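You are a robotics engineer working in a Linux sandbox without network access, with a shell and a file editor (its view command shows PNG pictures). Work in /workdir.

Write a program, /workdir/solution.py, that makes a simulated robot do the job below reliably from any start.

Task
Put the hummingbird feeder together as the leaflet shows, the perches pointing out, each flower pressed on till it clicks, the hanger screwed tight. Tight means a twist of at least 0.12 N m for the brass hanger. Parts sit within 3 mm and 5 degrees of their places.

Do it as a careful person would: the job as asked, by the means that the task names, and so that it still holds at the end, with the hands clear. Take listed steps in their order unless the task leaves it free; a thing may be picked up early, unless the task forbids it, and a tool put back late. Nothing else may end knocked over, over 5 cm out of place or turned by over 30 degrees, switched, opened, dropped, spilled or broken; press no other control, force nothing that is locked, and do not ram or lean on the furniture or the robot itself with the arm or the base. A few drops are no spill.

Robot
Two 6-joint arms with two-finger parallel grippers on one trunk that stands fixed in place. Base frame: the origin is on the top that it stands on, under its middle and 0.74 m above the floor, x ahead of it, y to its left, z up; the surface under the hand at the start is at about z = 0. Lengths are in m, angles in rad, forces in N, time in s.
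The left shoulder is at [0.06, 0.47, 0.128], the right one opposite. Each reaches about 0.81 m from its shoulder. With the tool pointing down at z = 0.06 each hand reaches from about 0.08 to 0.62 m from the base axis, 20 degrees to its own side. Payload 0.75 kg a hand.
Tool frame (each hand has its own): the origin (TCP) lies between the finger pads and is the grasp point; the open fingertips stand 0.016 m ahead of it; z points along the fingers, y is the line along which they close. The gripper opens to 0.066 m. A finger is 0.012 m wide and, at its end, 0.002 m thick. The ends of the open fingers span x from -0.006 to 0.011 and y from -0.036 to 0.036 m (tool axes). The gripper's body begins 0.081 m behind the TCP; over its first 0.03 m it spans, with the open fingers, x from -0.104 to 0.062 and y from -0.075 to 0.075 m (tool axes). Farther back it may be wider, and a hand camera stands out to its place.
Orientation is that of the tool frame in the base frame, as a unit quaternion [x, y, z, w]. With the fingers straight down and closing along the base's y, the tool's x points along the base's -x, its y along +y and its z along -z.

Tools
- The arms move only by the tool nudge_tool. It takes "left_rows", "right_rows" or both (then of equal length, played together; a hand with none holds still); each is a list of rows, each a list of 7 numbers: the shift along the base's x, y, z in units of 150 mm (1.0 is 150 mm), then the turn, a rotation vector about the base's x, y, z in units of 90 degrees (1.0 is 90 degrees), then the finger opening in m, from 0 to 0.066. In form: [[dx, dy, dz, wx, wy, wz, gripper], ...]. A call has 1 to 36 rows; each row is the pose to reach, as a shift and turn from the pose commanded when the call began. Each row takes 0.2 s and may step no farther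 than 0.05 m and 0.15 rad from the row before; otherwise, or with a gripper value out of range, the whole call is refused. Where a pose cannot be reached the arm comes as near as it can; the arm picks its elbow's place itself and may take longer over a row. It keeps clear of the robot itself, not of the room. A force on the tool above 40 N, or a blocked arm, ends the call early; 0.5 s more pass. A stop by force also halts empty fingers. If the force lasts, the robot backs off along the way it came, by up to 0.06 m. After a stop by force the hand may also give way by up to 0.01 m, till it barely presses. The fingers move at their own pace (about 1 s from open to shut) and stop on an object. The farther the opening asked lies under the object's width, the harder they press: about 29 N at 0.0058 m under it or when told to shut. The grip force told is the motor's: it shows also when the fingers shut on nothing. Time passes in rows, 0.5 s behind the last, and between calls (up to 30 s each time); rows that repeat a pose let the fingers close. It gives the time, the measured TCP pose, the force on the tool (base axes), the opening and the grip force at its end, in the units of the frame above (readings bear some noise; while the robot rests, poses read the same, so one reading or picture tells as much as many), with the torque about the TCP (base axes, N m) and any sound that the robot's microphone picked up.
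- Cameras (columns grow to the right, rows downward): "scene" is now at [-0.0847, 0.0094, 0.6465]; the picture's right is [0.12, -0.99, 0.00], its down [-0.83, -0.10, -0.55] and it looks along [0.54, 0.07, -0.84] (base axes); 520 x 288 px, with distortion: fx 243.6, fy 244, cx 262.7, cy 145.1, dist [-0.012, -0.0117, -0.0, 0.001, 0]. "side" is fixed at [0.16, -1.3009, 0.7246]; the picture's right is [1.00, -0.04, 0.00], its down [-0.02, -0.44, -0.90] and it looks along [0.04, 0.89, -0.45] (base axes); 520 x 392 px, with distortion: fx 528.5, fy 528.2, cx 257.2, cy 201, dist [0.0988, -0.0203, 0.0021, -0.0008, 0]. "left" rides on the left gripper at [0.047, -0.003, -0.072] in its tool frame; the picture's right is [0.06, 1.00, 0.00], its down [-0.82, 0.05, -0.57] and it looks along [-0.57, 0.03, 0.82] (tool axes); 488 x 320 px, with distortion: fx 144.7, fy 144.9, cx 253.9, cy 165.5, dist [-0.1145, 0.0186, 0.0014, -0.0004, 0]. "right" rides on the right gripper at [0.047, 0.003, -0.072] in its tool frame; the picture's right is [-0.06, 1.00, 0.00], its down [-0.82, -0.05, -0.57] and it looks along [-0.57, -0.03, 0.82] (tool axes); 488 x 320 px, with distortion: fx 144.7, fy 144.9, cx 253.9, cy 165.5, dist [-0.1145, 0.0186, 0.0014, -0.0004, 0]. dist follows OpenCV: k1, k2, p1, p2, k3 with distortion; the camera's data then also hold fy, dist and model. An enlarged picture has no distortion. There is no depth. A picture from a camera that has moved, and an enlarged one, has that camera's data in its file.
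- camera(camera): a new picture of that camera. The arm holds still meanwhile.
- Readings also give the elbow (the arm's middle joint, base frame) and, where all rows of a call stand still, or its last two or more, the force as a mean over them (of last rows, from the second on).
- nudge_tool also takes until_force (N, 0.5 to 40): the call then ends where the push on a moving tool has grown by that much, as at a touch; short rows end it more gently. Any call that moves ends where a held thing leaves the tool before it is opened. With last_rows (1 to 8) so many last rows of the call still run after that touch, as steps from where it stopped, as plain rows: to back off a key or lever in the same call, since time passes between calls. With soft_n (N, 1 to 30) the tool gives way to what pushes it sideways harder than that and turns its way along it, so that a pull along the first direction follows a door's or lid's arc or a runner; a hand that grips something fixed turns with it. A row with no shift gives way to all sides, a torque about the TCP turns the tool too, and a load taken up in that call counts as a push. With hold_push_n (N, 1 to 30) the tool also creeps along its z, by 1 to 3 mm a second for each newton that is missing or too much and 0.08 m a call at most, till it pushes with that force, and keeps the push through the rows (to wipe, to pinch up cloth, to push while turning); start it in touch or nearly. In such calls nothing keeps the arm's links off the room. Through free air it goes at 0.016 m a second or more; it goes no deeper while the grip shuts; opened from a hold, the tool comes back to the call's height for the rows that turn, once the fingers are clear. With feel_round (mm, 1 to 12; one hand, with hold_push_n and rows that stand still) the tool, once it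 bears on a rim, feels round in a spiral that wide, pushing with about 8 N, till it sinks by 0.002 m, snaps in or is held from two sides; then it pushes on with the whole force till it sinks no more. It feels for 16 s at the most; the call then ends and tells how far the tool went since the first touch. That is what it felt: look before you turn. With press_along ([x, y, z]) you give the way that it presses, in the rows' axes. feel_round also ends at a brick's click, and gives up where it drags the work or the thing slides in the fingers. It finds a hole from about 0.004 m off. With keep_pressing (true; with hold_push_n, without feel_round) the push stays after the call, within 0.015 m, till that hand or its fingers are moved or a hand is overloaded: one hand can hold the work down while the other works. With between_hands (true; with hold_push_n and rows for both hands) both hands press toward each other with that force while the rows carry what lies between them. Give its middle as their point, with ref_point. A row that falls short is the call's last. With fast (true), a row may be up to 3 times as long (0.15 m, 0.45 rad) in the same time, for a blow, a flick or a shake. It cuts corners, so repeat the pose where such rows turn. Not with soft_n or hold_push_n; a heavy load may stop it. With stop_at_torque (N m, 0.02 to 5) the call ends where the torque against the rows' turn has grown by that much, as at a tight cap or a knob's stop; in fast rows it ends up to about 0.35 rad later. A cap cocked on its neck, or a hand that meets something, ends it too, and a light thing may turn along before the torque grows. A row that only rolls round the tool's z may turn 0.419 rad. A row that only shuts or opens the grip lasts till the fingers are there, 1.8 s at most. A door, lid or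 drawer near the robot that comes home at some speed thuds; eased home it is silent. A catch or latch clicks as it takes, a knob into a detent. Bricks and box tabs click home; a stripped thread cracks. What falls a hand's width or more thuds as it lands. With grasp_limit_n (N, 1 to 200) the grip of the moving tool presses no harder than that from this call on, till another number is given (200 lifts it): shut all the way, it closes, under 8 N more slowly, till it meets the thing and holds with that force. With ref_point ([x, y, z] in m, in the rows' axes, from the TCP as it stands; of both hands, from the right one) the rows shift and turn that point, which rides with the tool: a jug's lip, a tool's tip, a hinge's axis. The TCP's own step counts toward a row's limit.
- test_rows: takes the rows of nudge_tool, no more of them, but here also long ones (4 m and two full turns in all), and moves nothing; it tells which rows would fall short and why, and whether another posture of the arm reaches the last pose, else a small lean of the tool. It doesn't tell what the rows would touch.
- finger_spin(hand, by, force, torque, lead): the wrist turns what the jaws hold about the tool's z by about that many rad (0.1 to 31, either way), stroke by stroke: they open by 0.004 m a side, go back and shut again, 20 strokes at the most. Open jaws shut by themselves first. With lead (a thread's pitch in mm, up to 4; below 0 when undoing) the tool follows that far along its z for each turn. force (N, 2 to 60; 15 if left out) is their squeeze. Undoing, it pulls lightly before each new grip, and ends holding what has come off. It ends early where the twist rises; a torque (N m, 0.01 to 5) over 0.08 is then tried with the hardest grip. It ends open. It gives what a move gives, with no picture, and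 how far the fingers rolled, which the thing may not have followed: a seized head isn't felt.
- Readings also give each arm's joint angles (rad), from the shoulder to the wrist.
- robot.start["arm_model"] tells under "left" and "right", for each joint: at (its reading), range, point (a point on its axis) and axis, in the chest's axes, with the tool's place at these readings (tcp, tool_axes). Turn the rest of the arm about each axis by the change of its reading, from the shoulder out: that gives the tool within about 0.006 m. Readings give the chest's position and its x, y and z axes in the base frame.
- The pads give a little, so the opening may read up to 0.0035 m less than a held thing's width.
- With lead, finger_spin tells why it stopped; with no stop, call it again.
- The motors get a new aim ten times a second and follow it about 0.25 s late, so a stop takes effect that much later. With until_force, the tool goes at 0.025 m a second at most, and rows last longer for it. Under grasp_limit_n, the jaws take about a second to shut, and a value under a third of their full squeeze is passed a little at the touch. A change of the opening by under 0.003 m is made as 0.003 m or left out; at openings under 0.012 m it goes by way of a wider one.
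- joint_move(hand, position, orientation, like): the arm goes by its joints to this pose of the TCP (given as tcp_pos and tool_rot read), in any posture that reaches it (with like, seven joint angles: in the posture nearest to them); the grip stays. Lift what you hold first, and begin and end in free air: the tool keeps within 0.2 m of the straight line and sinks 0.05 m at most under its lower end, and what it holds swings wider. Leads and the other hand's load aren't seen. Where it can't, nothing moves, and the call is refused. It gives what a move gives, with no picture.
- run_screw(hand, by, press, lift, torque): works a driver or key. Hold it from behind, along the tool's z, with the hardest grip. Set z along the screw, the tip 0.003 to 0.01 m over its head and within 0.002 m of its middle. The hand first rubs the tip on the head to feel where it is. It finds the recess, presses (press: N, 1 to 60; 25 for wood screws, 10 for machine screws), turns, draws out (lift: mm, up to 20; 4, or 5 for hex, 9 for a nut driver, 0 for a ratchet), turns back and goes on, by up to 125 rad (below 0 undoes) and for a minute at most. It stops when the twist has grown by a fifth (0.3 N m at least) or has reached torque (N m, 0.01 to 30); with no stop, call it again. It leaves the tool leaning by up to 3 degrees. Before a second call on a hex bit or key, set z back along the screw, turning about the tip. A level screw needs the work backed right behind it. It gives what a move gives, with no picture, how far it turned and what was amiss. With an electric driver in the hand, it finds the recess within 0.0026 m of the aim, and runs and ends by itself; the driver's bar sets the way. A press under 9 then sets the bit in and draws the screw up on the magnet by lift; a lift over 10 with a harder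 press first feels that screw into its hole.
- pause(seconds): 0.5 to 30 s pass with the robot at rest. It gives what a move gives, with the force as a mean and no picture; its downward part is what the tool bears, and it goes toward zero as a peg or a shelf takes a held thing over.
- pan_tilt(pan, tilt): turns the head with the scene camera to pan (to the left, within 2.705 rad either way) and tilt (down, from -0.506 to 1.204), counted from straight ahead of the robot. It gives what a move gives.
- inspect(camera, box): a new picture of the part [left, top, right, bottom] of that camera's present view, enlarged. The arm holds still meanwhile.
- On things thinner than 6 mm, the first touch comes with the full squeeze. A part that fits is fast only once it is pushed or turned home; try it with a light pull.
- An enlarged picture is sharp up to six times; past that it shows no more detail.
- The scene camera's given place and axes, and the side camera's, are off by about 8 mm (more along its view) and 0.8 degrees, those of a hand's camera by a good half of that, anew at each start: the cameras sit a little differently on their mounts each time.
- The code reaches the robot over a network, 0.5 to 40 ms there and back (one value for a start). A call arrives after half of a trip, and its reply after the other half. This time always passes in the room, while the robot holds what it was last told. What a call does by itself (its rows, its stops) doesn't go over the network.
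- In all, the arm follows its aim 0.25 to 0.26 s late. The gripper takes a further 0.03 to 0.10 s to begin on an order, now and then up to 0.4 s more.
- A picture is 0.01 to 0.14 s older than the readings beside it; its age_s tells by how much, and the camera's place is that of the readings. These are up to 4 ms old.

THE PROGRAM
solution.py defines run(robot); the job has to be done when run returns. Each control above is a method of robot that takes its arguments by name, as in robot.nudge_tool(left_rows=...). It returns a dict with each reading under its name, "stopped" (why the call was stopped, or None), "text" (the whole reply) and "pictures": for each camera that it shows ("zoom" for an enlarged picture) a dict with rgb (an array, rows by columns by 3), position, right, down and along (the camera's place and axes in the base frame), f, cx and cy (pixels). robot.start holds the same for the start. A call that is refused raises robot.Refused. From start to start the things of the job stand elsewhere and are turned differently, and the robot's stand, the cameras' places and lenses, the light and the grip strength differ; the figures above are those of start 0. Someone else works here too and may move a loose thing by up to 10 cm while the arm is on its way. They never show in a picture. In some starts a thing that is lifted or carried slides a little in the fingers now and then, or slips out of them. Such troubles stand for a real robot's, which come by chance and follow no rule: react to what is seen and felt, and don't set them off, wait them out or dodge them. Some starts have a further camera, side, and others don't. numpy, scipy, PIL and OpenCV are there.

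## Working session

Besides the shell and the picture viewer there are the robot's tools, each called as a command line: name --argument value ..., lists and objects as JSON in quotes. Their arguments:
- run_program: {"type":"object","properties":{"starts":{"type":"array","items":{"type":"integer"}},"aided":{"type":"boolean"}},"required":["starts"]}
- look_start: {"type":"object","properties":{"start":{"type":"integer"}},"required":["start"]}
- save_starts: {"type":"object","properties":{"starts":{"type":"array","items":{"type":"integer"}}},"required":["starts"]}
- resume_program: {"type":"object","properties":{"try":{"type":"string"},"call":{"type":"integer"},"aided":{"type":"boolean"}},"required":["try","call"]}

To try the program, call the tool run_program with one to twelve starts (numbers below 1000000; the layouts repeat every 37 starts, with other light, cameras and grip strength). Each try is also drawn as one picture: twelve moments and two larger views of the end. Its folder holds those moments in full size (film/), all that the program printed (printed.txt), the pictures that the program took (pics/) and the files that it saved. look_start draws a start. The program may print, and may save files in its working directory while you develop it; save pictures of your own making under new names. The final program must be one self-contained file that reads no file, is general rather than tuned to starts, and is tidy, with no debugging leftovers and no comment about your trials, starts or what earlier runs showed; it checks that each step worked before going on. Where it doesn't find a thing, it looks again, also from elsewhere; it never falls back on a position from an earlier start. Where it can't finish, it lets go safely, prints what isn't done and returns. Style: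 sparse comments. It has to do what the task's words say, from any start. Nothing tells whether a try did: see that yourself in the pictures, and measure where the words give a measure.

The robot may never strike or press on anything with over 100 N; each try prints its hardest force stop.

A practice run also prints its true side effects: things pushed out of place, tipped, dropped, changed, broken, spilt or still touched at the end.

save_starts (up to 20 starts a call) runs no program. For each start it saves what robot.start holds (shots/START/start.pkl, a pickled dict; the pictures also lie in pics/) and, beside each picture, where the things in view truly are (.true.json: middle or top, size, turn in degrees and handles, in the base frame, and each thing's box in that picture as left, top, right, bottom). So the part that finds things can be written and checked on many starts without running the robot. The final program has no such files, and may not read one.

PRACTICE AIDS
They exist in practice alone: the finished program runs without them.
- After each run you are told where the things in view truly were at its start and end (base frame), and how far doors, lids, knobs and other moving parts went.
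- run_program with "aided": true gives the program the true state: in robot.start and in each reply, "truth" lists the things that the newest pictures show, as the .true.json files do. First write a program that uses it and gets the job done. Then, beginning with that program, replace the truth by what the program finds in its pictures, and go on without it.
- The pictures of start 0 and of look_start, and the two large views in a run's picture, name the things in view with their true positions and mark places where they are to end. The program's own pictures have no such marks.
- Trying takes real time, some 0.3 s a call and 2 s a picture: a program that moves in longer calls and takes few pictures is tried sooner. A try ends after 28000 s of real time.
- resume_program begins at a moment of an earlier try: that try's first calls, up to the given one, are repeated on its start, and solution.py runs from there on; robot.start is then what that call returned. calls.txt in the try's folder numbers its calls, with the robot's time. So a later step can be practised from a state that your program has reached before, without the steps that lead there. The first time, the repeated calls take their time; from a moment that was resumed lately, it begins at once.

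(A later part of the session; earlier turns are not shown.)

```bash
cd /workdir && cat src/f_arm.py src/g_sight.py
```

```text
DOWN = np.diag([-1.0, 1.0, -1.0])
ROW_UNITS = np.array([150] * 3 + [np.pi / 2] * 3)
STIFFNESS = np.array([200, 200, 200, 100, 100, 50])
NOTHING = np.zeros((0, 3))


class Trouble(Exception):
    """A step went wrong in a way that a fresh attempt may mend."""


def downward(p, yaw, tilt=0.0):
    """A tool pose with the camera on the side `yaw`; a tilt above 0 lowers the camera."""
    return pose(p, rot(Z * (yaw + np.pi)) @ rot(-Y * tilt) @ DOWN)


def camera_side(T):
    return bearing(T[:3, 1]) + np.pi / 2


def backed(T, by):
    return T @ pose(-Z * by)


class Arm:
    """One arm, moved in true poses: zero errors and the friction of its joints are made up for."""

    def __init__(self, robot, hand):
        self.robot, self.hand = robot, hand
        self.chain = Chain(robot.start, hand)
        self.shoulder = flat(self.chain.points[0])
        self.lens = Picture(robot.start["pictures"][hand])
        self.told_mount = inv(read_pose(robot.start, hand)) @ self.lens.place
        self.mount = self.told_mount
        self.offsets = np.zeros(6)
        self.clicks, self.parked = 0, False
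        self.note(robot.start)
        self.opening, self.load = min(self.gap, 66), None
        self.aim, self.way = self.q.copy(), np.zeros(6)
        self.play = np.array([7, 9, 7, 3, 3, 3]) * 1e-3
        self.doubt = np.tile(np.diag([15e-3, 4e-3]) ** 2, (6, 1, 1))

    def note(self, reply):
        self.reply = reply
        told = np.array(reply[self.hand + "_joint angles"])[JOINTS]
        q = self.chain.refine(read_pose(reply, self.hand), told)
        self.q = told if q is None else q
        self.gap = reply[self.hand + "_finger_gap"] * 1000
        self.force = np.array(reply[self.hand + "_contact_force"])
        self.clicks += "click" in reply["text"]

    def forget_aim(self):
        self.aim = self.q.copy()
        self.doubt[:, 0, 0] += 15e-3 ** 2

    @property
    def tool(self):
        return self.chain.forward(self.q + self.offsets)

    def joints_for(self, T):
        q = self.chain.inverse(T)
        if q is None:
            return None
        q = q - self.offsets
        return q if (q > self.chain.low + 0.08).all() and (q < self.chain.high - 0.08).all() else None

    def strain(self, T):
        """How awkward a pose is: 0 at ease, about 1 with the arm stretched or the wrist at its end."""
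        q = self.joints_for(T)
        if q is None:
            return np.inf
        points = self.chain.links(q + self.offsets)[1]
        return ramp(self.chain.span - norm(points[4] - points[1]), 25, 0) + ramp(abs(q[5]), 2.6, 3.0)

    def rows(self, aims):
        start = self.chain.forward(self.aim)
        return {self.hand + "_rows": [[*twist(start, self.chain.forward(q)) / ROW_UNITS, self.opening / 1000]
                                      for q in aims]}

    def send(self, aims, **options):
        """Command these joint angles, one after the other. Gives the reason if the robot stopped."""
        self.parked, steps = False, [self.aim]
        for q in aims:
            step = twist(self.chain.forward(steps[-1]), self.chain.forward(q))
            n = int(max(norm(step[:3]) / 45, norm(step[3:]) / 0.135)) + 1
            steps += list(np.linspace(steps[-1], q, n + 1)[1:])
        for first in range(1, len(steps), 24):
            part = steps[first:first + 24]
            self.note(self.robot.nudge_tool(**self.rows(part), **options))
            self.aim = part[-1].copy()
            if self.reply["stopped"] or norm(self.aim - self.q) > 0.25:
                self.forget_aim()
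                return self.reply["stopped"] or "it fell short"

    def follow(self, path, free=True):
        """Run through joint angles, leading each joint by its play. In free air, learn from where it ends."""
        aims, last, aim, began = [], self.q, self.aim, self.q
        for q in path:
            moves = np.abs(q - last) > 8e-4
            self.way = np.where(moves, np.sign(q - last), self.way)
            aim = np.where(moves, q + self.way * self.play, aim)
            last = np.where(moves, q, last)
            aims.append(aim)
        stopped = self.send(aims)
        if stopped:
            raise Trouble(f"the {self.hand} arm was stopped: {stopped}")
        if free:
            self.learn(began)

    def learn(self, began):
        """A Kalman step for each joint: how far off the aim is, and how wide the play."""
        far = norm(self.q - began)
        for j, P in enumerate(self.doubt):
            P += np.diag([0.04 * far + 5e-4, 3e-4]) ** 2
            h = np.array([1, self.way[j]])
            miss = self.aim[j] - self.q[j] - self.way[j] * self.play[j]
            if abs(self.q[j] - began[j]) < 1e-3 and -2 * self.play[j] < miss * self.way[j] < 0:
                continue
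            gain = P @ h / (h @ P @ h + (2.5e-3 + min(0.02 * far, 4e-3)) ** 2)
            P -= np.outer(gain, h @ P)
            self.aim[j] -= gain[0] * miss
            self.play[j] = np.clip(self.play[j] + gain[1] * miss, 1e-3, 0.03)

    def limber(self):
        """Rock all joints to and fro to learn their play."""
        middle = self.q
        for side in (1, -1, 1, -1, 1, -1):
            self.follow([middle + side * np.array([6, 6, -6, 6, 6, 6]) * s for s in (5e-4, 1.5e-3)])

    def line(self, goal, q0, step):
        """Joint angles along a straight line of the tool's point."""
        q1 = self.joints_for(goal)
        if q1 is None:
            raise Trouble(f"the {self.hand} arm cannot reach {goal[:3, 3].round()}")
        turns = [self.chain.forward(q0 + (q1 - q0) * s + self.offsets) for s in np.linspace(0, 1, 9)]
        turned = 8 * max(norm(twist(A, B)[3:]) for A, B in zip(turns, turns[1:]))
        p0 = turns[0][:3, 3]
        n = int(max(norm(goal[:3, 3] - p0) / step, turned / 0.12)) + 1
        path = []
        for s in np.arange(1, n + 1) / n:
            q = q0 + (q1 - q0) * s + self.offsets
            on_line = self.chain.refine(pose(p0 + (goal[:3, 3] - p0) * s, self.chain.forward(q)[:3, :3]), q)
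            path.append((q if on_line is None else on_line) - self.offsets)
        return path

    def legs(self, goals, step):
        legs = []
        for goal in goals:
            legs.append(self.line(goal, legs[-1][-1] if legs else self.q, step))
        return legs

    def glide(self, path, free=True):
        before = path[-2] if len(path) > 1 else self.q
        if norm(path[-1] - before) > 0.03:
            path = path[:-1] + [path[-1] + unit(before - path[-1]) * 0.012, path[-1]]
        self.follow(path, free)

    def move(self, *goals, step=35.0, free=True):
        self.glide(sum(self.legs(goals, step), []), free)

    def within_reach(self, T, about=None):
        """T, leant toward the shoulder and turned off the wrist's end as far as it takes."""
        about = T[:3, 3] if about is None else about
        axis = unit(np.cross(about - self.shoulder, Z))
        for lean, spin in itertools.product(range(0, 60, 5), (0, 15, -15)):
            leant = swung(swung(T, Z * spin * DEG, about), axis * lean * DEG, about)
            if self.joints_for(leant) is not None:
                return leant
        return T

    def miss(self, goal):
        return goal[:3, 3] - self.tool[:3, 3]

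    def settle(self, goal, within=0.5, tries=4):
        for _ in range(tries):
            if norm(self.miss(goal) * [1, 1, 0.5]) < within:
                break
            self.move(goal)

    def press(self, force):
        """Bear straight down: each joint's aim is set off by its share of the force."""
        lead = self.chain.jacobian(self.q + self.offsets)[1][2] / 1000 * -force / STIFFNESS
        self.follow([self.q + lead * share for share in (0.7, 1, 1)], free=False)

    def grip(self, opening):
        self.opening = float(np.clip(opening, 0, 66))
        self.send([self.aim])

    def lowest(self, T):
        low = apply(T, corners(round(self.gap)))[:, 2].min()
        return min(low, self.load.kind.lowest(T @ self.load.H)) if self.load else low

    def room(self, T, points):
        """How far the hand and its load stay from these points."""
        P = apply(inv(T), points)
        room = gripper(round(max(self.gap, self.opening))).distance(P)
        return min(room, self.load.kind.bounds.distance(apply(inv(self.load.H), P))) if self.load else room

    def hindered(self, path):
        """The numbers of those joint angles at which the arm would meet the robot's body."""
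        P = flat([self.chain.forward(q + self.offsets)[:3, 3] for q in path])
        if norm(P - self.shoulder).min() > 270 and norm(P).min() > 230:
            return []
        picked = np.unique(np.linspace(0, len(path) - 1, 24).round().astype(int))
        text = self.robot.test_rows(**self.rows([path[k] for k in picked]))["text"]
        short = re.search(r"fall short: rows? ([\d, ]+)", text)
        return [picked[int(k) - 1] for k in re.findall(r"\d+", short[1])] if short else []

    def admits(self, *poses):
        """Whether the arm can take these poses in turn, and the last one with some way to spare."""
        p = flat(poses[-1][:3, 3])
        body = min((self.shoulder, 0 * p), key=lambda centre: norm(centre - p))
        qs = [self.joints_for(T) for T in (*poses, pose(5 * unit(body - p) - 2 * Z) @ poses[-1])]
        if any(q is None for q in qs):
            return False
        return all(k < 3 for k in self.hindered(list(np.linspace(self.q, qs[0], 5)[1:-1]) + qs))

    def routes(self, goal):
        for height in (52, 80, 110, 140, 180):
            ends = [self.within_reach(raised(T, max(0, height - self.lowest(T)))) for T in (self.tool, goal)]
            yield ends
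            if min(T[0, 3] for T in ends) < 260:
                out = [self.within_reach(pose(X * max(0, 260 - T[0, 3])) @ T) for T in ends]
                yield [ends[0], *out, ends[1]]

    def travel(self, goal, tall=NOTHING):
        """Up, across and down, by the lowest route that passes the points of the tall things."""
        fallback = None
        for stops in self.routes(goal):
            try:
                legs = self.legs(stops + [goal], 40)
            except Trouble:
                continue
            across = np.array(sum(legs[1:-1], legs[0][-1:]))
            poses = [self.chain.forward(q + self.offsets) for q in (*across, *(across[1:] + across[:-1]) / 2)]
            if all(self.lowest(T) > 44 and self.room(T, tall) > 11 for T in poses):
                fallback = sum(legs, [])
                if not self.hindered(fallback):
                    break
        if fallback is None:
            raise Trouble(f"the {self.hand} arm finds no way to {goal[:3, 3].round()}")
        self.glide(fallback)

    def park(self, tall=NOTHING):
        if not self.parked:
            self.travel(downward([270, 560 * np.sign(self.shoulder[1]), 200], np.pi), tall)
            self.parked = True

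    def view(self, pic, T):
        """The picture as taken from the tool pose T."""
        pic.tool, pic.place, pic.hidden = T, T @ self.mount, [(fingers(round(self.gap)), T)]
        return pic

    def picture(self, P):
        """An enlarged picture of the hand's camera that takes in these points."""
        uv = self.lens.project(apply(inv(self.tool @ self.mount), P))
        pic = enlarged(self.robot, self.hand, self.lens, uv)
        q = self.chain.refine(pic.place @ inv(self.told_mount), self.q)
        pic.q = self.q if q is None else q
        return self.view(pic, self.chain.forward(pic.q + self.offsets))

    def facing(self, point, distance, yaw, tilt=0.0, lean=15 * DEG):
        """The tool pose from which the camera sees a point `lean` off the fingers' direction."""
        T = downward((0, 0, 0), yaw, tilt)
        seen = self.mount[:3, 3] + distance * np.array([-np.sin(lean), 0, np.cos(lean)])
        return self.within_reach(pose(point - apply(T, seen)) @ T, point)
TABLE = ((20, -500), (510, 520))
# The ring in which a part's colour should show, and the one in which it should not.
BLOTS = {BASIN: (0, 60, 100, 112), COVER: (0, 68, 85, 95), GASKET: (61, 72, 42, 52), MOAT: (0, 22, 45, 55),
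         FLOWER: (0, 15, 45, 55), PERCH: (0, 9, 45, 55), GUARD: (0, 7, 17, 23), HANGER: (0, 10, 45, 55)}


class TopView:
    """Pictures redrawn as if seen from straight above, at the height of the parts."""

    STEP = 1.5

    def __init__(self, pics, low, high, z=15.0):
        self.low = np.array(low[:2], float)
        grid = np.meshgrid(*(np.arange(a, b, self.STEP) for a, b in zip(low[:2], high[:2])), indexing="ij")
        self.P = np.stack([*grid, np.full(grid[0].shape, z)], -1)
        self.smooth, self.tints = np.full(self.P.shape, 128, np.float32), {}
        P = self.P.reshape(-1, 3)
        for pic in pics:
            uv = pic.pixels(P)
            seen = pic.shows(uv, 1)
            seen[seen] = np.isinf(pic.depth(P[seen], pic.hidden, 3.5))
            seen = seen.reshape(grid[0].shape)
            self.smooth[seen] = sample(pic.smooth, uv.reshape(*seen.shape, 2))[seen]

    def pixels(self, P):
        return ((P[..., :2] - self.low) / self.STEP)[..., ::-1]

    def ring(self, inner, outer):
        s = np.arange(-int(outer / self.STEP), int(outer / self.STEP) + 1) * self.STEP
        r = np.hypot(*np.meshgrid(s, s))
        return ((r >= inner) & (r <= outer)).astype(np.uint8)

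    def heights(self):
        things = cv2.morphologyEx(ramp(clutter(self), 0.3, 0.7), cv2.MORPH_OPEN, self.ring(0, 2))
        return cv2.dilate(np.maximum(10 * tint(self, "wood"), 36 * things), self.ring(0, 14))

    def distances(self, taken):
        return cv2.distanceTransform((~taken).astype(np.uint8), cv2.DIST_L2, 5) * self.STEP

    def spots(self, kind, count=8):
        """Where a part of this kind may be, the likeliest place first."""
        own, sizes = tint(self, kind.colour), BLOTS[kind]
        if sizes[1] < 30:
            large = self.distances(own < 0.4) > sizes[1] + 13
            own = own * (self.distances(large) > sizes[1] + 22)
        inside, outside = (cv2.filter2D(own, -1, ring / ring.sum(), borderType=cv2.BORDER_REPLICATE)
                           for ring in (self.ring(*sizes[:2]), self.ring(*sizes[2:])))
        likely = (inside - outside) * (self.P[..., 0] < 500 - sizes[1])
        for body, radius in (((0, 0, 0), 65), ((60, 470, 0), 100), ((60, -470, 0), 100)):
            likely[norm(flat(self.P) - body) < radius] = 0
        found = []
        while len(found) < count and likely.max() > 0.1:
            found.append(self.P.reshape(-1, 3)[likely.argmax()])
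            likely[norm(self.P - found[-1]) < max(1.7 * sizes[1], 20)] = 0
        return found


def clutter(pic):
    return np.max([tint(pic, name) for name in ("red", "yellow", "brass", "green", "teal", "dark", "brown")], 0)


def attitudes(kind):
    """The ways a part may lie, each with a handicap for being unlikely and the degrees that it may be off."""
    def all_round(count, tip=0, spin=0, handicap=0.0, period=360, spread=12):
        R = rot(Y * tip * DEG) @ rot(Z * spin * DEG)
        return [(rot(Z * DEG * period * k / count) @ R, handicap, spread) for k in range(count)]

    if kind is PERCH:
        ways = [(0, 0, 0), (20, 0, 0.02), (-22, 0, 0.02), (20, 90, 0.02), (20, -90, 0.02), (-157, 0, 0.06),
                (50, 0, 0.08), (75, 0, 0.08), (-55, 0, 0.08), (-90, 0, 0.08), (70, 90, 0.08), (70, -90, 0.08)]
        return sum((all_round(24, *way) for way in ways), [])
    if kind is FLOWER:
        return (all_round(5, period=72, spread=2) + all_round(5, 180, 0, 0.05, 72, 2) + all_round(20, 77, 0, 0.02)
                + all_round(20, 72, 36, 0.02) + all_round(12, 25, 0, 0.08) + all_round(12, 50, 0, 0.06)
                + all_round(12, 105, 0, 0.06))
    if kind is GUARD:
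        return (all_round(1, spread=2) + all_round(1, 180, 0, 0.05, spread=2) + all_round(20, 78, 0, 0.03)
                + all_round(12, 35, 0, 0.12) + all_round(12, 112, 0, 0.1))
    if kind is HANGER:
        return sum((all_round(36, 93, spin) for spin in (0, 45, 90, 135)), all_round(8, period=180, spread=2))
    if kind is MOAT:
        return all_round(1, spread=4) + all_round(6, 168, 0, 0.08) + all_round(16, 82, 0, 0.08) + all_round(8, 25, 0, 0.06)
    return all_round(1, spread=5) + all_round(8, 22, 0, 0.06)


def by_holes(pic, W):
    """The cover's pose, turned so that its holes lie where it is least red."""
    holes = np.array([46 * heading(k * np.pi / 2) + 4 * heading(j * np.pi / 3) + 9.5 * Z for k in range(4) for j in range(6)])
    turned = [W @ turn(Z * a * DEG) for a in range(-44, 46, 2)]
    return min(turned, key=lambda V: sample(pic.smooth[..., 0] - pic.smooth[..., 1], pic.pixels(apply(V, holes))[None]).sum())


def worth(fit):
    return fit.score + 0.4 * fit.inner


def polish(pic, kind, W, spread, reach=3.0):
    prior = trust(10, [spread, spread, 12], at=kind.mark)
    fit = Fit([pic], kind.model, W, np.clip(reach * pic.scale(W[:3, 3]), 6, 18), prior)
    if kind is COVER:
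        W = fit.W = by_holes(pic, fit.W)
    return Fit([pic], kind.model, fit.W, 6, prior, W)


def identify(pic, kind, at, floors):
    """The best fit of a part of this kind whose bulk shows at a point, or None."""
    trials, uv = [], pic.pixels(at)
    for floor, (R, handicap, spread) in itertools.product(floors, attitudes(kind)):
        W = pose(R=R)
        height = apply(W, kind.mark)[2] - kind.lowest(W) + floor
        W, score = slide(pic, kind.model, pose(pic.ground(uv, height)[0] - R @ kind.mark, R), 11 * pic.scale(at))
        trials.append((score - handicap, handicap, spread, W))
    fits, tried = [], []
    for score, handicap, spread, W in sorted(trials, key=lambda trial: -trial[0]):
        if len(tried) == 9 or score < 0.12:
            break
        if sum(angle(W[:3, 2], V[:3, 2]) < 0.4 for V in tried) < 3:
            tried.append(W)
            fit = polish(pic, kind, W, spread)
            if fit.score > 0.6 and fit.share > 0.5 and -10 < kind.lowest(fit.W) < max(floors) + 22:
                fits.append((worth(fit) - handicap, fit))
    return max(fits, key=lambda pair: pair[0])[1] if fits else None


def follow_part(pic, kind, W, spread=4):
    """A part's fit near a pose that was seen before."""
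    starts = [W, slide(pic, kind.model, W, 7 * pic.scale(W[:3, 3]))[0]]
    return max((polish(pic, kind, start, spread, 2.0) for start in starts), key=worth)


def follow_basin(pic, model, W):
    """The basin's fit, with what is on it, near a pose that was seen before."""
    def fitted(start, degrees=0):
        prior, start = trust([8, 8, 4], [0.4, 0.4, 5]), start @ turn(Z * degrees * DEG)
        rough = Fit([pic], model, start, np.clip(4 * pic.scale(W[:3, 3]), 8, 18), prior)
        return Fit([pic], model, rough.W, 5, prior, start)

    best = fitted(W)
    if best.score < 0.85:
        slid = slide(pic, model, W, 16 * pic.scale(W[:3, 3]))[0]
        best = max([best] + [fitted(slid, degrees) for degrees in (0, -6, 6)], key=worth)
    return best


def search_basin(pic, model, at, yaw):
    """The basin's fit about a point, however it is turned."""
    starts = [slide(pic, model, pose(flat(at), rot(Z * (yaw + a * DEG))), 25 * pic.scale(at)) for a in range(-40, 46, 5)]
    starts = sorted(starts, key=lambda start: -start[1])[:3]
    return max((follow_basin(pic, model, W) for W, _ in starts), key=worth)


def fit_load(pic, load):
    """The held part's fit. The jaws leave it free only to slide along their faces and to swing about their line."""
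    kind, W = load.kind, pic.tool @ load.H
    line = load.H[:3, :3].T @ Y
    loose = kind is FLOWER
    prior = trust([2, 1 if loose else 0.3, 1.5], [4 if loose else 1, 4, 1 if kind is PERCH else 10],
                  frame(Z, np.cross(line, Z)), load.point)
    reach = np.clip(2.5 * pic.scale(W[:3, 3]), 8, 20)
    best = Fit([pic], kind.model, W, reach, prior)
    if worth(best) < 1.0:
        moves = [(0, 0, 0, a) for a in (-12, 12, -25, 25, -42, 42)] + [(3, 0, 0, 0), (-3, 0, 0, 0), (0, 0, 3.5, 0)]
        for *shift, degrees in moves:
            start = swung(pose(pic.tool[:3, :3] @ shift) @ W, pic.tool[:3, 1] * degrees * DEG, apply(W, load.point))
            fit = Fit([pic], kind.model, Fit([pic], kind.model, start, reach, prior).W, 8, prior)
            best = fit if worth(fit) > worth(best) + 0.06 else best
    return best
```

```bash
cd /workdir && cat src/h_calibrate.py src/i_plan.py
```

```text
def fit_fingers(arm, pics):
    """The fingers' fit in the camera's axes, which tells where the camera sits on the hand."""
    seen = [copy.copy(pic) for pic in pics]
    for pic in seen:
        pic.place, pic.hidden = np.eye(4), []
    model, told = fingers(arm.gap), inv(arm.told_mount)
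    starts = [slide(seen[0], model, nudged(told, [0, 0, dz, 0, 0, 0]), seen[0].f / 12)[0] for dz in (-4, 0, 4)]
    return max((Fit(seen, model, W, 12, trust(5, 0.4), told) for W in starts + [inv(arm.mount)]), key=lambda f: f.score)


def solve_offsets(arm, sights, guess):
    """Zero errors of the joints, and the basin's pose, from how the camera saw the basin in several postures."""
    def basin(x):
        return pose([x[6], x[7], 0]) @ guess @ turn(Z * x[8] * DEG)

    def misfit(x):
        out = [x[:6] / 3, x[6:] / [10, 10, 3]]
        for q, seen, root in sights:
            camera = arm.chain.forward(q + x[:6] * DEG) @ arm.mount
            out.append(root @ difference(seen, inv(camera) @ basin(x)))
        return np.concatenate(out)

    x = least_squares(misfit, np.r_[arm.offsets / DEG, 0, 0, 0], loss="soft_l1", f_scale=2).x
    arm.offsets = x[:6] * DEG
    return basin(x), norm(misfit(x)[9:].reshape(-1, 6))


def whitening(fit):
    spread = np.linalg.inv(fit.weights + trust(50, 20)) * 4 + np.linalg.inv(trust(0.3, 0.12))
    return np.linalg.cholesky(np.linalg.inv(spread)).T


def sight_basin(pic, basin, sure):
    """The bare basin's fit from an arm whose errors are not yet known."""
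    W = slide(pic, BASIN.model, basin, pic.f * (0.05 if sure else 0.2))[0]
    rough = [Fit([pic], BASIN.model, W @ turn(Z * a * DEG), 16, trust(20, 3)) for a in ((0,) if sure > 2 else (0, -6, 6))]
    return max((Fit([pic], BASIN.model, fit.W, 6, trust(20, 3)) for fit in rough), key=lambda fit: fit.score)


def calibrate(arm, guess):
    """Learn the arm's errors by looking at the basin from all round. Gives the basin's pose."""
    pics, sights, basin, mounted = [], [], guess, False
    home = bearing(arm.shoulder - guess[:3, 3])
    views = ((300, 0, 0), (240, 0, 22), (240, 50, -22), (235, 100, 0), (330, 40, 0), (240, -30, -22), (235, -90, 15))
    arm.opening = 66
    for count, (distance, yaw, tilt) in enumerate(views, 1):
        middle = apply(basin, BASIN.mark)
        T = arm.facing(middle, distance, home + yaw * DEG, tilt * DEG, 26 * DEG)
        if not arm.admits(T):
            continue
        arm.move(T)
        tips = apply(arm.tool, [(x, y, z) for x in (-5, 20) for y in (-48, 48) for z in (15, -10)])
        pics.append(arm.picture(np.vstack([ball(middle, 105 if sights else 150), tips])))
        if len(pics) in (1, 3) or count == len(views):
            fit = fit_fingers(arm, pics)
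            if fit.score > 0.5:
                arm.mount, mounted = inv(fit.W), True
        pic = arm.view(pics[-1], pics[-1].tool)
        fit = sight_basin(pic, basin, len(sights))
        if fit.score > 0.6:
            sights.append((pic.q, inv(pic.place) @ fit.W, whitening(fit)))
            basin, misfits = solve_offsets(arm, sights, guess)
    if len(sights) < 5 or not mounted or np.sort(misfits)[-2] > 8:
        arm.offsets = np.zeros(6)
        raise Trouble(f"the views of the {arm.hand} hand do not agree")
    arm.limber()
    return basin
class Grasp:
    """A part between the jaws. H is its pose in the tool's axes; `skew` is what the closing jaws will turn away."""

    def __init__(self, kind, hold, H, skew=np.eye(4)):
        self.kind, self.hold, self.H, self.skew = kind, hold, H, skew
        self.pads = TIPS - Z * hold.depth
        self.point = apply(inv(H), self.pads)
        self.opening = min(66, round(hold.width + 12))

    def tool(self, W):
        return W @ inv(self.H) @ self.skew


@functools.lru_cache(None)
def grips(kind):
    """Tool poses, in a part's axes, in which the hand meets it only at a hold, each with a penalty."""
    sides = {PERCH: {180: 0, 0: 0.8, 90: 1, 270: 1}, GASKET: {0: 0, 180: 0}}.get(kind, {0: 0})
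    found = []
    for hold, side, pitch in itertools.product(kind.holds, sides, range(-168, 181, 12)):
        G = downward(hold.point, side * DEG, pitch * DEG) @ pose(Z * hold.depth - TIPS)
        if gripper(hold.width + 2).distance(apply(inv(G), kind.points)) > -0.1:
            found.append((hold, G, hold.penalty + sides[side] + abs(pitch) / 30))
    return found


@functools.lru_cache(None)
def probes(gap):
    """Points on the ends of the fingers, and on the rest of the hand."""
    P = gripper(gap).points()
    return P[P[:, 2] > -12][::2], P[(P[:, 2] < -25) & (P[:, 2] > -140)][::9]


def body_cost(arm, top, T, gap):
    """How near the hand comes to the things on the table, to the leaflet behind them and to the robot."""
    P = apply(T, probes(gap)[1])
    if P[:, 2].min() < 6:
        return np.inf
    things = np.clip(sample(top.heights, top.pixels(P)[None])[0] + 10 - P[:, 2], 0, 30).max() / 6
    leaflet = max(0, (P[:, 0] - 0.5 * P[:, 2]).max() - 455) / 15
    robot = ramp(norm(flat(P) - arm.shoulder).min(), 125, 65) + ramp(norm(flat(P)).min(), 95, 40)
    return things + leaflet + 3 * robot


class Surroundings:
    """The heights of what a picture shows round a part."""

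    def __init__(self, pic, kind, W):
        floor = kind.lowest(W)
        self.pic, self.table = pic, floor if floor < 5 else floor - 10 if floor < 15 else 0
        grid = np.stack(np.meshgrid(np.arange(0, pic.width, 2), np.arange(0, pic.height, 2)), -1)
        far = pic.depth(pic.ground(grid, 0), pic.hidden + [(kind.model, W)], 1.8).reshape(grid.shape[:2])
        other = cv2.resize(np.isinf(far).astype(np.float32), (pic.width, pic.height))
        self.heights = self.table + np.maximum(10 * tint(pic, "wood"), 32 * ramp(clutter(pic), 0.3, 0.7)) * other

    def cost(self, T, grasp):
        P = apply(T, np.vstack([probes(gap)[0] for gap in (grasp.opening, grasp.opening - 9)]))
        sunk = np.clip(sample(self.heights, self.pic.pixels(P)[None])[0] + 1 - P[:, 2], 0, 8)
        return np.sort(sunk)[-16:].mean() / 2.5


def ranked_grasps(arm, top, pic, kind, W):
    """All ways to grip a part where it lies: their costs, their numbers among its grips, and the grasps."""
    around, level = Surroundings(pic, kind, W), bearing(W[:3, :3].T @ Z)
    spins, skews = level + np.arange(24) * 15 * DEG, [(0, 0)]
    if kind is PERCH:
        spins, skews = [0], list(itertools.product((0, -13, 13), (0, -20, 20)))
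    elif kind is FLOWER:
        spins = np.r_[spins, (18 + 36 * np.arange(10)) * DEG]
    found = []
    for (number, (hold, G, cost)), spin, skew in itertools.product(enumerate(grips(kind)), spins, skews):
        H, pads = inv(turn(Z * spin) @ G), TIPS - Z * hold.depth
        askew = swung(np.eye(4), np.array([skew[0], 0, skew[1]]) * DEG, pads)
        T = W @ inv(H) @ askew
        tilt, roll = angle(T[:3, 2], -Z), abs(T[2, 1])
        short = max(0, around.table + 1.2 - apply(T, corners(round(hold.width)))[:, 2].min()) if tilt < 1 else np.inf
        if short > 0.7 * hold.depth:
            continue
        grasp = Grasp(kind, hold, pose(Z * short / np.cos(tilt)) @ H, askew)
        T = grasp.tool(W)
        cost += tilt / 1.5 + 2 * roll + short / 3 + norm(np.array(skew)) / 16
        cost += abs(wrap(camera_side(T) - camera_side(arm.tool))) / 8
        if kind is FLOWER:
            cost += abs(wrap(spin / DEG - 18, 36)) / 36
        found.append((cost + around.cost(T, grasp) + body_cost(arm, top, T, grasp.opening), number, grasp))
    return sorted((entry for entry in found if np.isfinite(entry[0])), key=lambda entry: entry[0])


def placement(arm, grasp, basin, seats, solid):
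    """The best pose on a free seat, in the basin's axes, for a part in this grasp, or None."""
    kind, options = grasp.kind, []
    if kind is HANGER and angle(grasp.H[:3, 2], -Z) > 7 * DEG:
        return None
    for seat, k in itertools.product(seats, range(kind.spins)):
        goal = seat @ turn(Z * 2 * np.pi * k / kind.spins)
        T = basin @ goal @ inv(grasp.H)
        if angle(T[:3, 2], -Z) > 58 * DEG or apply(T, corners(grasp.opening))[:, 2].min() < 4:
            continue
        cost = abs(wrap(camera_side(T) - camera_side(arm.tool))) / 6 + norm(flat(T[:3, 3]) - arm.shoulder) / 150
        options.append((cost - 0.6 * heading(camera_side(T)) @ unit(flat(basin[:3, 3] - T[:3, 3]) + 20 * Z), goal, T))
    best = (np.inf, None)
    for cost, goal, T in sorted(options, key=lambda option: option[0]):
        if cost < best[0]:
            P = apply(inv(T), solid)
            tips, body = (gripper(round(grasp.hold.width + 3)).distance(P[(P[:, 2] > -12) == end]) for end in (True, False))
            cost += ramp(body, 12, 3) * 2 + arm.strain(raised(T, kind.clear)) if tips > 0 and body > 3 else np.inf
            if cost < best[0] and arm.admits(raised(T, kind.clear), T):
                best = (cost, goal)
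    return best[1]


def free_spot(arm, top, basin):
    """A level, empty place where this arm works at ease."""
    wood = tint(top, "wood") > 0.5
    taken = cv2.morphologyEx((clutter(top) > 0.5).astype(np.uint8), cv2.MORPH_OPEN, top.ring(0, 2)) > 0
    wood = cv2.medianBlur(wood.astype(np.uint8), 9) > 0
    room = np.minimum(np.minimum(np.maximum(top.distances(wood), top.distances(~wood)), 55) + 25, top.distances(taken))
    P = flat(top.P)
    room = np.min([room, norm(P - flat(basin[:3, 3])) - 125, norm(P) - 130, (440 - P[..., 0])], 0)
    room -= np.maximum(np.abs(norm(P - arm.shoulder) - 330) - 50, 0) / 3
    best = np.unravel_index(room.argmax(), room.shape)
    return P[best] + Z * 10 * wood[best]


def set_down_pose(arm, top, grasp, spot, solid, lying=False):
    """A tool pose that puts the part down at a spot: upright if that can be, else on its side. Or None."""
    kind, options = grasp.kind, []
    for degrees in range(-48, 57):
        T = downward((0, 0, 0), 0, degrees * DEG)
        T = pose(flat(spot - apply(T @ grasp.H, kind.mark)) + Z * (spot[2] - kind.lowest(T @ grasp.H))) @ T
        lean, P = angle((T @ grasp.H)[:3, 2], Z) / DEG, apply(T, corners(grasp.opening))
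        if P[:, 2].min() > spot[2] + 0.5 and P[corners(grasp.opening)[:, 2] < -30, 2].min() > spot[2] + 5:
            options.append((lean if lean < 5 and not lying else 10 + abs(lean - (93 if kind is HANGER else 82)), T))
    cost, T = min(options, key=lambda option: option[0], default=(np.inf, None))
    if cost > 22:
        return None

    def awkward(T):
        turning = abs(wrap(camera_side(T) - camera_side(arm.tool))) / 6
        return body_cost(arm, top, T, grasp.opening) + arm.strain(raised(T, 60)) + turning + abs(
            wrap(camera_side(T) - bearing(arm.shoulder - spot))) / 4

    for T in sorted((swung(T, Z * k * 20 * DEG, spot) for k in range(18)), key=awkward)[:6]:
        if gripper(grasp.opening).distance(apply(inv(T), solid)) > 12 and arm.admits(raised(T, 60), T):
            return T


def basin_site(arms, top, seen):
    """Where the basin, now at `seen` in the top view, has room for its perches and both arms reach all over it."""
    taken = np.maximum(clutter(top), tint(top, "wood")) * (norm(flat(top.P - seen[:3, 3])) > 62) > 0.5
    room = top.distances(cv2.morphologyEx(taken.astype(np.uint8), cv2.MORPH_OPEN, top.ring(0, 3)) > 0)
    limb = [(0, 0), (35, 0), (30, 30), (62, 0), (50, 50), (68, 25), (68, -25), (85, 20), (85, -20), (100, 0),
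            (114, 0), (114, 24), (114, -24)]
    footprint = np.vstack([apply(T, [(x, y, 0) for x, y in limb]) for T in QUARTERS])

    def cost(W):
        p = flat(W[:3, 3])
        gaps = sample(room, top.pixels(apply(W, footprint))[None])[0]
        crowded = 3 * ramp(gaps.min(), 22, 4) + (gaps < 4).sum() + 2 * ramp(gaps, 40, 10).mean()
        far = sum(max(0, norm(p - arm.shoulder) - easy) / 35 for arm, easy in zip(arms, (465, 505)))
        wrist = ramp(abs(wrap(bearing(W[:, 0]) - bearing(arms[0].shoulder - p), np.pi / 2)), 25 * DEG, 12 * DEG)
        post = ramp(min(norm(flat(apply(W @ T, 185 * X))) for T in QUARTERS), 125, 70)
        return crowded + far + wrist + 2 * post

    yaws = bearing(seen[:, 0]) + np.arange(-45, 46, 7.5) * DEG
    best = min((pose([x, y, 0], rot(Z * yaw)) for x in range(180, 350, 10) for y in range(-70, 150, 10) for yaw in yaws),
               key=lambda W: cost(W) + norm(flat(W[:3, 3] - seen[:3, 3])) / 1000)
    return best if cost(best) < cost(seen) - 0.6 else None
```

```bash
cd /workdir && cat src/j_job.py
```

```text
class Job:
    def __init__(self, robot):
        self.robot, self.arms = robot, [Arm(robot, "left"), Arm(robot, "right")]
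        self.basin, self.placed = None, []
        self.leads, self.blanks, self.fumbles = [], [], []
        self.troubles = 0

    # What is known of the feeder.

    def feeder(self, loose=()):
        """The model of all that is together, but for the kinds named."""
        model = BASIN.model
        for kind, goal in self.placed:
            model = model if kind in loose else model.plus(kind.model, goal)
        return model

    def mounted(self, kinds, basin):
        return [(kind.model, basin @ goal) for kind, goal in self.placed if kind in kinds]

    def solid(self, above=0.0):
        if self.basin is None:
            return NOTHING
        P = apply(self.basin, np.vstack([BASIN.points] + [apply(goal, kind.points) for kind, goal in self.placed]))
        return P[P[:, 2] > above]

    def tall(self):
        return self.solid(32)[::2]

    def free_seats(self, kind):
        taken = [goal[:3, 3] for other, goal in self.placed if other is kind]
        return [seat for seat in kind.seats if all(norm(seat[:3, 3] - p) > 20 for p in taken)]

    def use(self, arm):
        for other in self.arms:
            if other is not arm:
                other.park(self.tall())
        return arm

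    def arm_for(self, point):
        near, far = sorted(self.arms, key=lambda arm: norm(flat(point) - arm.shoulder))
        return self.use(far if self.troubles % 3 == 2 and norm(flat(point) - far.shoulder) < 540 else near)

    # Looking.

    def fit_feeder(self, pic, at=None):
        """The basin's fit in a picture, near its known pose or about a point."""
        model = self.feeder([GASKET])
        if at is None:
            return follow_basin(pic.behind(*self.mounted([GASKET], self.basin)), model, self.basin)
        return search_basin(pic, model, at, 0 if self.basin is None else bearing(self.basin[:, 0]))

    def feeder_spots(self, top):
        return top.spots(BASIN if self.free_seats(COVER) else COVER, 3)

    def scene_picture(self, P):
        return enlarged(self.robot, "scene", self.eye, self.eye.pixels(P))

    def survey(self):
        """Look over the table with the arms out of the way."""
        self.use(None)
        self.pics = [self.scene_picture([(x + a, y + b, 15) for a in (0, 260) for b in (0, 520)])
                     for x in (20, 250) for y in (-500, 0)]
        self.top, self.seen = TopView(self.pics, *TABLE), self.basin
        for at in self.feeder_spots(self.top):
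            fit = self.fit_feeder(self.scene_picture(ball(at, 140)), at)
            if fit.score > 0.5:
                self.seen = fit.W
                if self.basin is None or norm(flat(fit.W[:3, 3] - self.basin[:3, 3])) > 30:
                    self.basin = pose(flat(fit.W[:3, 3]), rot(Z * bearing(fit.W[:, 0])))
                return

    def sweep(self):
        """Pictures of the table from the hands' cameras, for what the head cannot see."""
        for x, y in ((150, 290), (380, 300), (300, 60), (380, -200), (150, -230)):
            at = np.array([x, y, 15.0])
            arm = self.arm_for(at)
            arm.opening = 66
            arm.travel(arm.facing(at, 340, bearing(arm.shoulder - at)), self.tall())
            yield arm.picture(ball(at, 190)), at

    def loose_spots(self, kind, pics, low, high, basin):
        alike = [other for other in STEPS if {other.colour, kind.colour} in ({kind.colour}, {"yellow", "brass"})]
        rod = [(BASIN.model, basin)] if kind.colour in ("yellow", "brass") and self.free_seats(COVER) else []
        return TopView([pic.behind(*self.mounted(alike, basin), *rod) for pic in pics], low, high).spots(kind)

    def places(self, kind):
        """Where to look for a loose part: first where one was seen, then anew, then from elsewhere."""
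        def fresh(spots):
            return [at for at in spots if all(other is not kind or norm(at - p) > 14 for other, p in self.blanks)]

        while self.leads:
            yield self.leads.pop(0)
        self.survey()
        self.leads = fresh(self.loose_spots(kind, self.pics, *TABLE, self.seen))
        while self.leads:
            yield self.leads.pop(0)
        for pic, at in self.sweep():
            yield from fresh(self.loose_spots(kind, [pic], at - 210, at + 210, self.basin))[:3]
        self.blanks = []

    def study(self, arm, kind, at):
        """A close look at a place. Gives the fit of a part of this kind, or None."""
        arm.opening, reach = 66, kind.radius + 45
        arm.travel(arm.facing(at, 185 + 0.8 * kind.radius, bearing(arm.shoulder - at)), self.tall())
        pic = arm.picture(ball(at, reach))
        spots = self.loose_spots(kind, [pic], at - reach - 20, at + reach + 20, self.basin)
        for spot in sorted(spots[:3], key=lambda spot: norm(spot - at))[:2]:
            on_feeder = norm(flat(spot - self.basin[:3, 3])) < 110
            fit = identify(pic, kind, spot, (5, 22, 38, 60) if on_feeder else (5,))
            if fit is not None:
                return fit

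    def find(self, kind):
        for at in self.places(kind):
            arm = self.arm_for(at)
            fit = self.study(arm, kind, at)
            if fit is not None:
                return arm, fit
            self.blanks.append((kind, at))
        raise Trouble(f"no {kind.name} is in sight")

    def locate(self, arm, pic):
        """Take the basin's pose from a picture; if it is not there, search in a wider one."""
        fit = self.fit_feeder(pic)
        if fit.score < 0.6:
            middle = apply(self.basin, BASIN.mark)
            wide = arm.picture(ball(middle, 240)).behind(*pic.hidden[1:2] if arm.load else ())
            spots = self.feeder_spots(TopView([wide], middle - 220, middle + 220))
            fit = max([fit] + [self.fit_feeder(wide, at) for at in [middle] + spots[:2]], key=worth)
            if fit.score < 0.6:
                raise Trouble("the basin is not where it was")
        self.basin = fit.W

    def check_load(self, arm):
        load = arm.load
        if abs(arm.gap - load.hold.width + 1) > 4:
            raise Trouble(f"the {load.kind.name} has left the fingers")
        pic = arm.picture(ball(apply(arm.tool @ load.H, load.kind.mark), min(load.kind.radius, 76) + 4))
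        fit = fit_load(pic, load)
        if fit.score < 0.55:
            raise Trouble(f"the {load.kind.name} sits badly in the fingers")
        load.H = inv(pic.tool) @ fit.W

    def seat_of(self, kind, W, seats):
        """The pose on one of these seats that a part has, in the basin's axes, or None."""
        for seat in seats:
            off = difference(self.basin @ seat, W)
            spin = wrap(bearing((inv(self.basin @ seat) @ W)[:, 0]), 2 * np.pi / kind.spins) if kind.spins < 5 else 0
            lean = angle(W[:3, 2], self.basin[:3, 2])
            if norm(off[:2]) < 2.8 and abs(off[2]) < 3 and abs(spin) < 3.6 * DEG and lean < (4 if kind.radius > 25 else 8) * DEG:
                return seat @ turn(Z * bearing((inv(self.basin @ seat) @ W)[:, 0]))

    def inspect(self, arm, kind, goal):
        """Look at a seat. Gives the pose of the part on it, or None."""
        point = apply(self.basin @ goal, kind.mark)
        arm.opening = 66
        arm.travel(arm.facing(point, 150 + 0.8 * kind.radius, camera_side(arm.tool)), self.tall())
        pic = arm.picture(ball(point, kind.radius + 40))
        self.locate(arm, pic.behind((kind.model, self.basin @ goal)))
        fit = follow_part(pic.behind((self.feeder(), self.basin)), kind, self.basin @ goal, 3)
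        seat = min(kind.seats, key=lambda seat: norm(seat[:3, 3] - goal[:3, 3]))
        return self.seat_of(kind, fit.W, [seat]) if fit.score > 0.55 else None

    # Handling.

    def choose(self, arm, kind, fit, aims):
        """The best grasp that serves the first aim that any grasp serves, and that aim."""
        ranked = ranked_grasps(arm, self.top, fit.pics[0], kind, fit.W)
        solid, barred = NOTHING if kind is BASIN else self.solid(), []

        def like(T, others, degrees):
            return sum(norm(T[:3, 3] - V[:3, 3]) < 15 and norm(twist(T, V)[3:]) < degrees * DEG for V in others)

        ranked.sort(key=lambda entry: entry[0] + 2 * like(entry[2].tool(fit.W), self.fumbles, 22))
        for aim in aims:
            serves = {}
            for _, number, grasp in ranked:
                T = grasp.tool(fit.W)
                if serves.get(number) is False or like(T, barred, 14) or arm.joints_for(T) is None:
                    continue
                if number not in serves:
                    serves[number] = aim(arm, grasp) is not None
                if serves[number] and gripper(grasp.opening).distance(apply(inv(T), solid)) > 0.5:
                    if arm.admits(backed(T, 45), T):
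                        return grasp, aim
                    barred.append(T)
        raise Trouble(f"there is no way to take the {kind.name}")

    def pick(self, arm, grasp, W):
        kind, T = grasp.kind, grasp.tool(W)
        self.fumbles.append(T)
        arm.opening = grasp.opening
        back = max(40, 28 - apply(grasp.H, kind.points)[:, 2].min())
        arm.travel(arm.within_reach(backed(T, back)), np.vstack([self.tall(), apply(W, kind.points[::4])]))
        pic = arm.picture(ball(apply(W, kind.mark), kind.radius + 8))
        fit = follow_basin(pic, kind.model, W) if kind is BASIN else follow_part(pic, kind, W)
        if fit.score < 0.5:
            raise Trouble(f"the {kind.name} is not where it was")
        if kind is not PERCH:
            moved = pose(fit.W[:3, 3], align(W[:3, 2], fit.W[:3, 2]) @ W[:3, :3])
            grasp = Grasp(kind, grasp.hold, grasp.H @ inv(moved) @ fit.W)
        T = grasp.tool(fit.W)
        arm.move(backed(T, back - 4), backed(T, 14), step=20)
        arm.settle(backed(T, 14), 0.8, 3)
        arm.move(T, step=5, free=False)
        if arm.miss(T) @ T[:3, 2] > 2:
            arm.move(backed(T, -1), free=False)
            if arm.miss(T) @ T[:3, 2] > 2.5:
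                raise Trouble(f"the fingers do not get round the {kind.name}")
        arm.grip(0)
        if abs(arm.gap - grasp.hold.width + 1) > 3.5:
            raise Trouble(f"the fingers did not get the {kind.name}")
        slid = apply(inv(arm.tool) @ fit.W, grasp.point) - grasp.pads
        grasp.H = pose(slid * [1, 0, 1]) @ grasp.H
        arm.load = grasp
        arm.move(raised(arm.tool, 26), step=9, free=False)
        self.fumbles.pop()

    def release(self, arm):
        arm.opening, arm.load = min(66, arm.gap + 10), None
        arm.send([arm.q, arm.q])
        arm.move(arm.within_reach(backed(arm.tool, 38)), step=13, free=False)

    def touch_down(self, arm, T):
        """Lower the load till the table bears it, and let go."""
        arm.move(raised(T, 8), step=15)
        for height in range(2, -14, -3):
            arm.move(raised(T, height), free=False, step=3)
            if -arm.miss(T)[2] - height > 3:
                break
        W = arm.tool @ arm.load.H
        self.release(arm)
        return W

    def aside(self, arm, grasp, lying=False):
        return set_down_pose(arm, self.top, grasp, free_spot(arm, self.top, self.basin), self.solid(), lying)

    def put_aside(self, arm, lying=False):
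        kind = arm.load.kind
        T = self.aside(arm, arm.load, lying)
        if T is None:
            raise Trouble(f"there is no place to put the {kind.name} down")
        arm.travel(raised(T, 30), self.tall())
        self.leads.insert(0, flat(apply(self.touch_down(arm, T), kind.mark)) + 15 * Z)

    def goal_for(self, arm, grasp):
        return placement(arm, grasp, self.basin, self.free_seats(grasp.kind), self.solid())

    def vantage(self, arm, T):
        """A pose near T from which the camera sees the seat and the feeder past the load."""
        kind, hover, back = arm.load.kind, raised(T, arm.load.kind.clear), -heading(camera_side(T))
        mouth, best = apply(T @ arm.load.H, Z * (kind.entry + 2)), (-1, hover)
        for shift in [back * d for d in (0, 25, 50, 90, 140)] + [np.cross(back, Z) * d for d in (110, -110, 190, -190)]:
            V = pose(shift) @ hover
            if arm.room(V, self.tall()) > 8 and np.isfinite(arm.strain(V)):
                pic = arm.view(copy.copy(arm.lens), V).behind((kind.model, V @ arm.load.H))
                seen = min(Outline(pic, self.feeder(), self.basin).share, 0.45) + 0.3 * pic.clear(mouth[None])[0]
                if seen - norm(shift) / 900 > best[0] and arm.admits(V):
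                    best = (seen - norm(shift) / 900, V)
        return best[1]

    def lower(self, arm, T, offsets):
        """Feel the load down to T. False if it catches on the rim of its seat at each of these offsets."""
        kind = arm.load.kind

        def height():
            return -arm.miss(T)[2]

        for offset in offsets:
            aim = pose(rot(Z * camera_side(T)) @ (*offset, 0)) @ T
            arm.move(raised(aim, kind.entry + 3.5), step=12)
            arm.settle(raised(aim, kind.entry + 3.5), 0.5)
            for depth in (2.5, 6):
                arm.move(raised(aim, kind.entry - depth), step=2, free=False)
            if height() < kind.entry - 3:
                return True
            arm.move(raised(aim, kind.entry + 3.5), free=False)
        return False

    def seat(self, arm, T):
        """Push the load home. False if it stays above its seat."""
        arm.move(raised(T, 1), step=4, free=False)
        arm.move(raised(T, -3), step=2, free=False)
        for force in (10, 18, 26):
            if -arm.miss(T)[2] < 1.5:
                return True
            arm.press(force)
        return -arm.miss(T)[2] < 2.5

    def insert(self, arm):
        """Bring the load onto a free seat, still gripped. Gives its pose in the basin's axes."""
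        kind = arm.load.kind
        taps = [[(0, 0), (0, 0)], [(0.8, 0), (-0.8, 0)], [(0, 0.8), (0, -0.8)], [(1.5, 0), (-1.5, 0), (0, 0)]]
        for _ in range(len(taps) + 2):
            goal = self.goal_for(arm, arm.load)
            if goal is None or not taps:
                break
            planned = self.basin @ goal @ inv(arm.load.H)
            arm.travel(self.vantage(arm, planned), self.tall())
            self.check_load(arm)
            near = apply(self.basin, goal[:3, 3] * [0.5, 0.5, 0] + 30 * Z)
            self.locate(arm, arm.picture(ball(near, 95)).behind((kind.model, arm.tool @ arm.load.H)))
            T = self.basin @ goal @ inv(arm.load.H)
            if norm(twist(planned, T)[:3]) > 15 or norm(twist(planned, T)[3:]) > 8 * DEG:
                continue
            arm.travel(raised(T, kind.clear), self.tall())
            if kind.clear > kind.entry + 40:
                arm.settle(raised(T, kind.clear), 1.0, 2)
            if self.lower(arm, T, taps.pop(0)):
                return goal, T
            arm.move(raised(T, kind.clear), step=15)
        raise Trouble(f"the {kind.name} does not go onto its seat")

    def fit_one(self, kind):
        """One go at putting a part on. If it lies badly for that, it is only laid out better."""
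        arm, fit = self.find(kind)
        grasp, aim = self.choose(arm, kind, fit, [self.goal_for, self.aside])
        self.pick(arm, grasp, fit.W)
        if aim == self.aside:
            self.check_load(arm)
            return self.put_aside(arm)
        goal, T = self.insert(arm)
        if kind is HANGER:
            return self.screw(arm, goal, T)
        if kind is FLOWER:
            self.click(arm, goal, T)
        elif not self.seat(arm, T):
            raise Trouble(f"the {kind.name} does not go home")
        self.release(arm)
        found = self.inspect(arm, kind, goal)
        if found is None:
            raise Trouble(f"the {kind.name} is not in its place")
        self.placed.append((kind, found))

    def recover(self):
        """Put down what a hand still holds and get both hands clear."""
        for arm in self.arms:
            if arm.load and arm.gap > 3:
                try:
                    arm.move(arm.within_reach(raised(arm.tool, arm.load.kind.clear)), free=False, step=15)
                    self.put_aside(arm)
                except Trouble:
                    self.release(arm)
            elif not arm.parked:
                self.release(arm)
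        self.leads = []

    def persist(self, done, action, tries):
        for _ in range(tries):
            if done():
                return
            try:
                action()
            except Trouble as trouble:
                print("Trying again:", trouble)
                self.troubles += 1
                self.recover()
        if not done():
            raise Trouble("too many attempts have failed")

    # The steps.

    def learn_arm(self, arm):
        self.use(arm)
        self.basin = calibrate(arm, self.basin)

    def move_basin(self):
        site = basin_site(self.arms, self.top, self.seen)
        if site is None:
            return
        arm = self.arm_for(self.basin[:3, 3])
        site = pose(flat(self.basin[:3, 3] - self.seen[:3, 3])) @ site
        middle = apply(self.basin, BASIN.mark)
        arm.travel(arm.facing(middle, 260, bearing(arm.shoulder - middle)), self.tall())
        fit = self.fit_feeder(arm.picture(ball(middle, 120)))
        self.basin = fit.W
        grasp, _ = self.choose(arm, BASIN, fit, [lambda arm, grasp: arm.joints_for(raised(site @ inv(grasp.H), 45))])
        self.pick(arm, grasp, fit.W)
        T = site @ inv(arm.load.H)
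        arm.move(raised(arm.tool, 12), raised(T, 38), step=20)
        self.basin = self.touch_down(arm, T)

    def prepare(self):
        self.use(None)
        self.robot.pan_tilt(pan=0.0, tilt=1.05)
        self.eye = Picture(self.robot.camera(camera="scene")["pictures"]["scene"])
        self.survey()
        near, far = sorted(self.arms, key=lambda arm: norm(self.basin[:3, 3] - arm.shoulder))
        self.learn_arm(near)
        self.move_basin()
        self.learn_arm(far)

    def step(self, kind):
        self.leads = []
        self.persist(lambda: not self.free_seats(kind), lambda: self.fit_one(kind), 3 * len(kind.seats) + 6)
```

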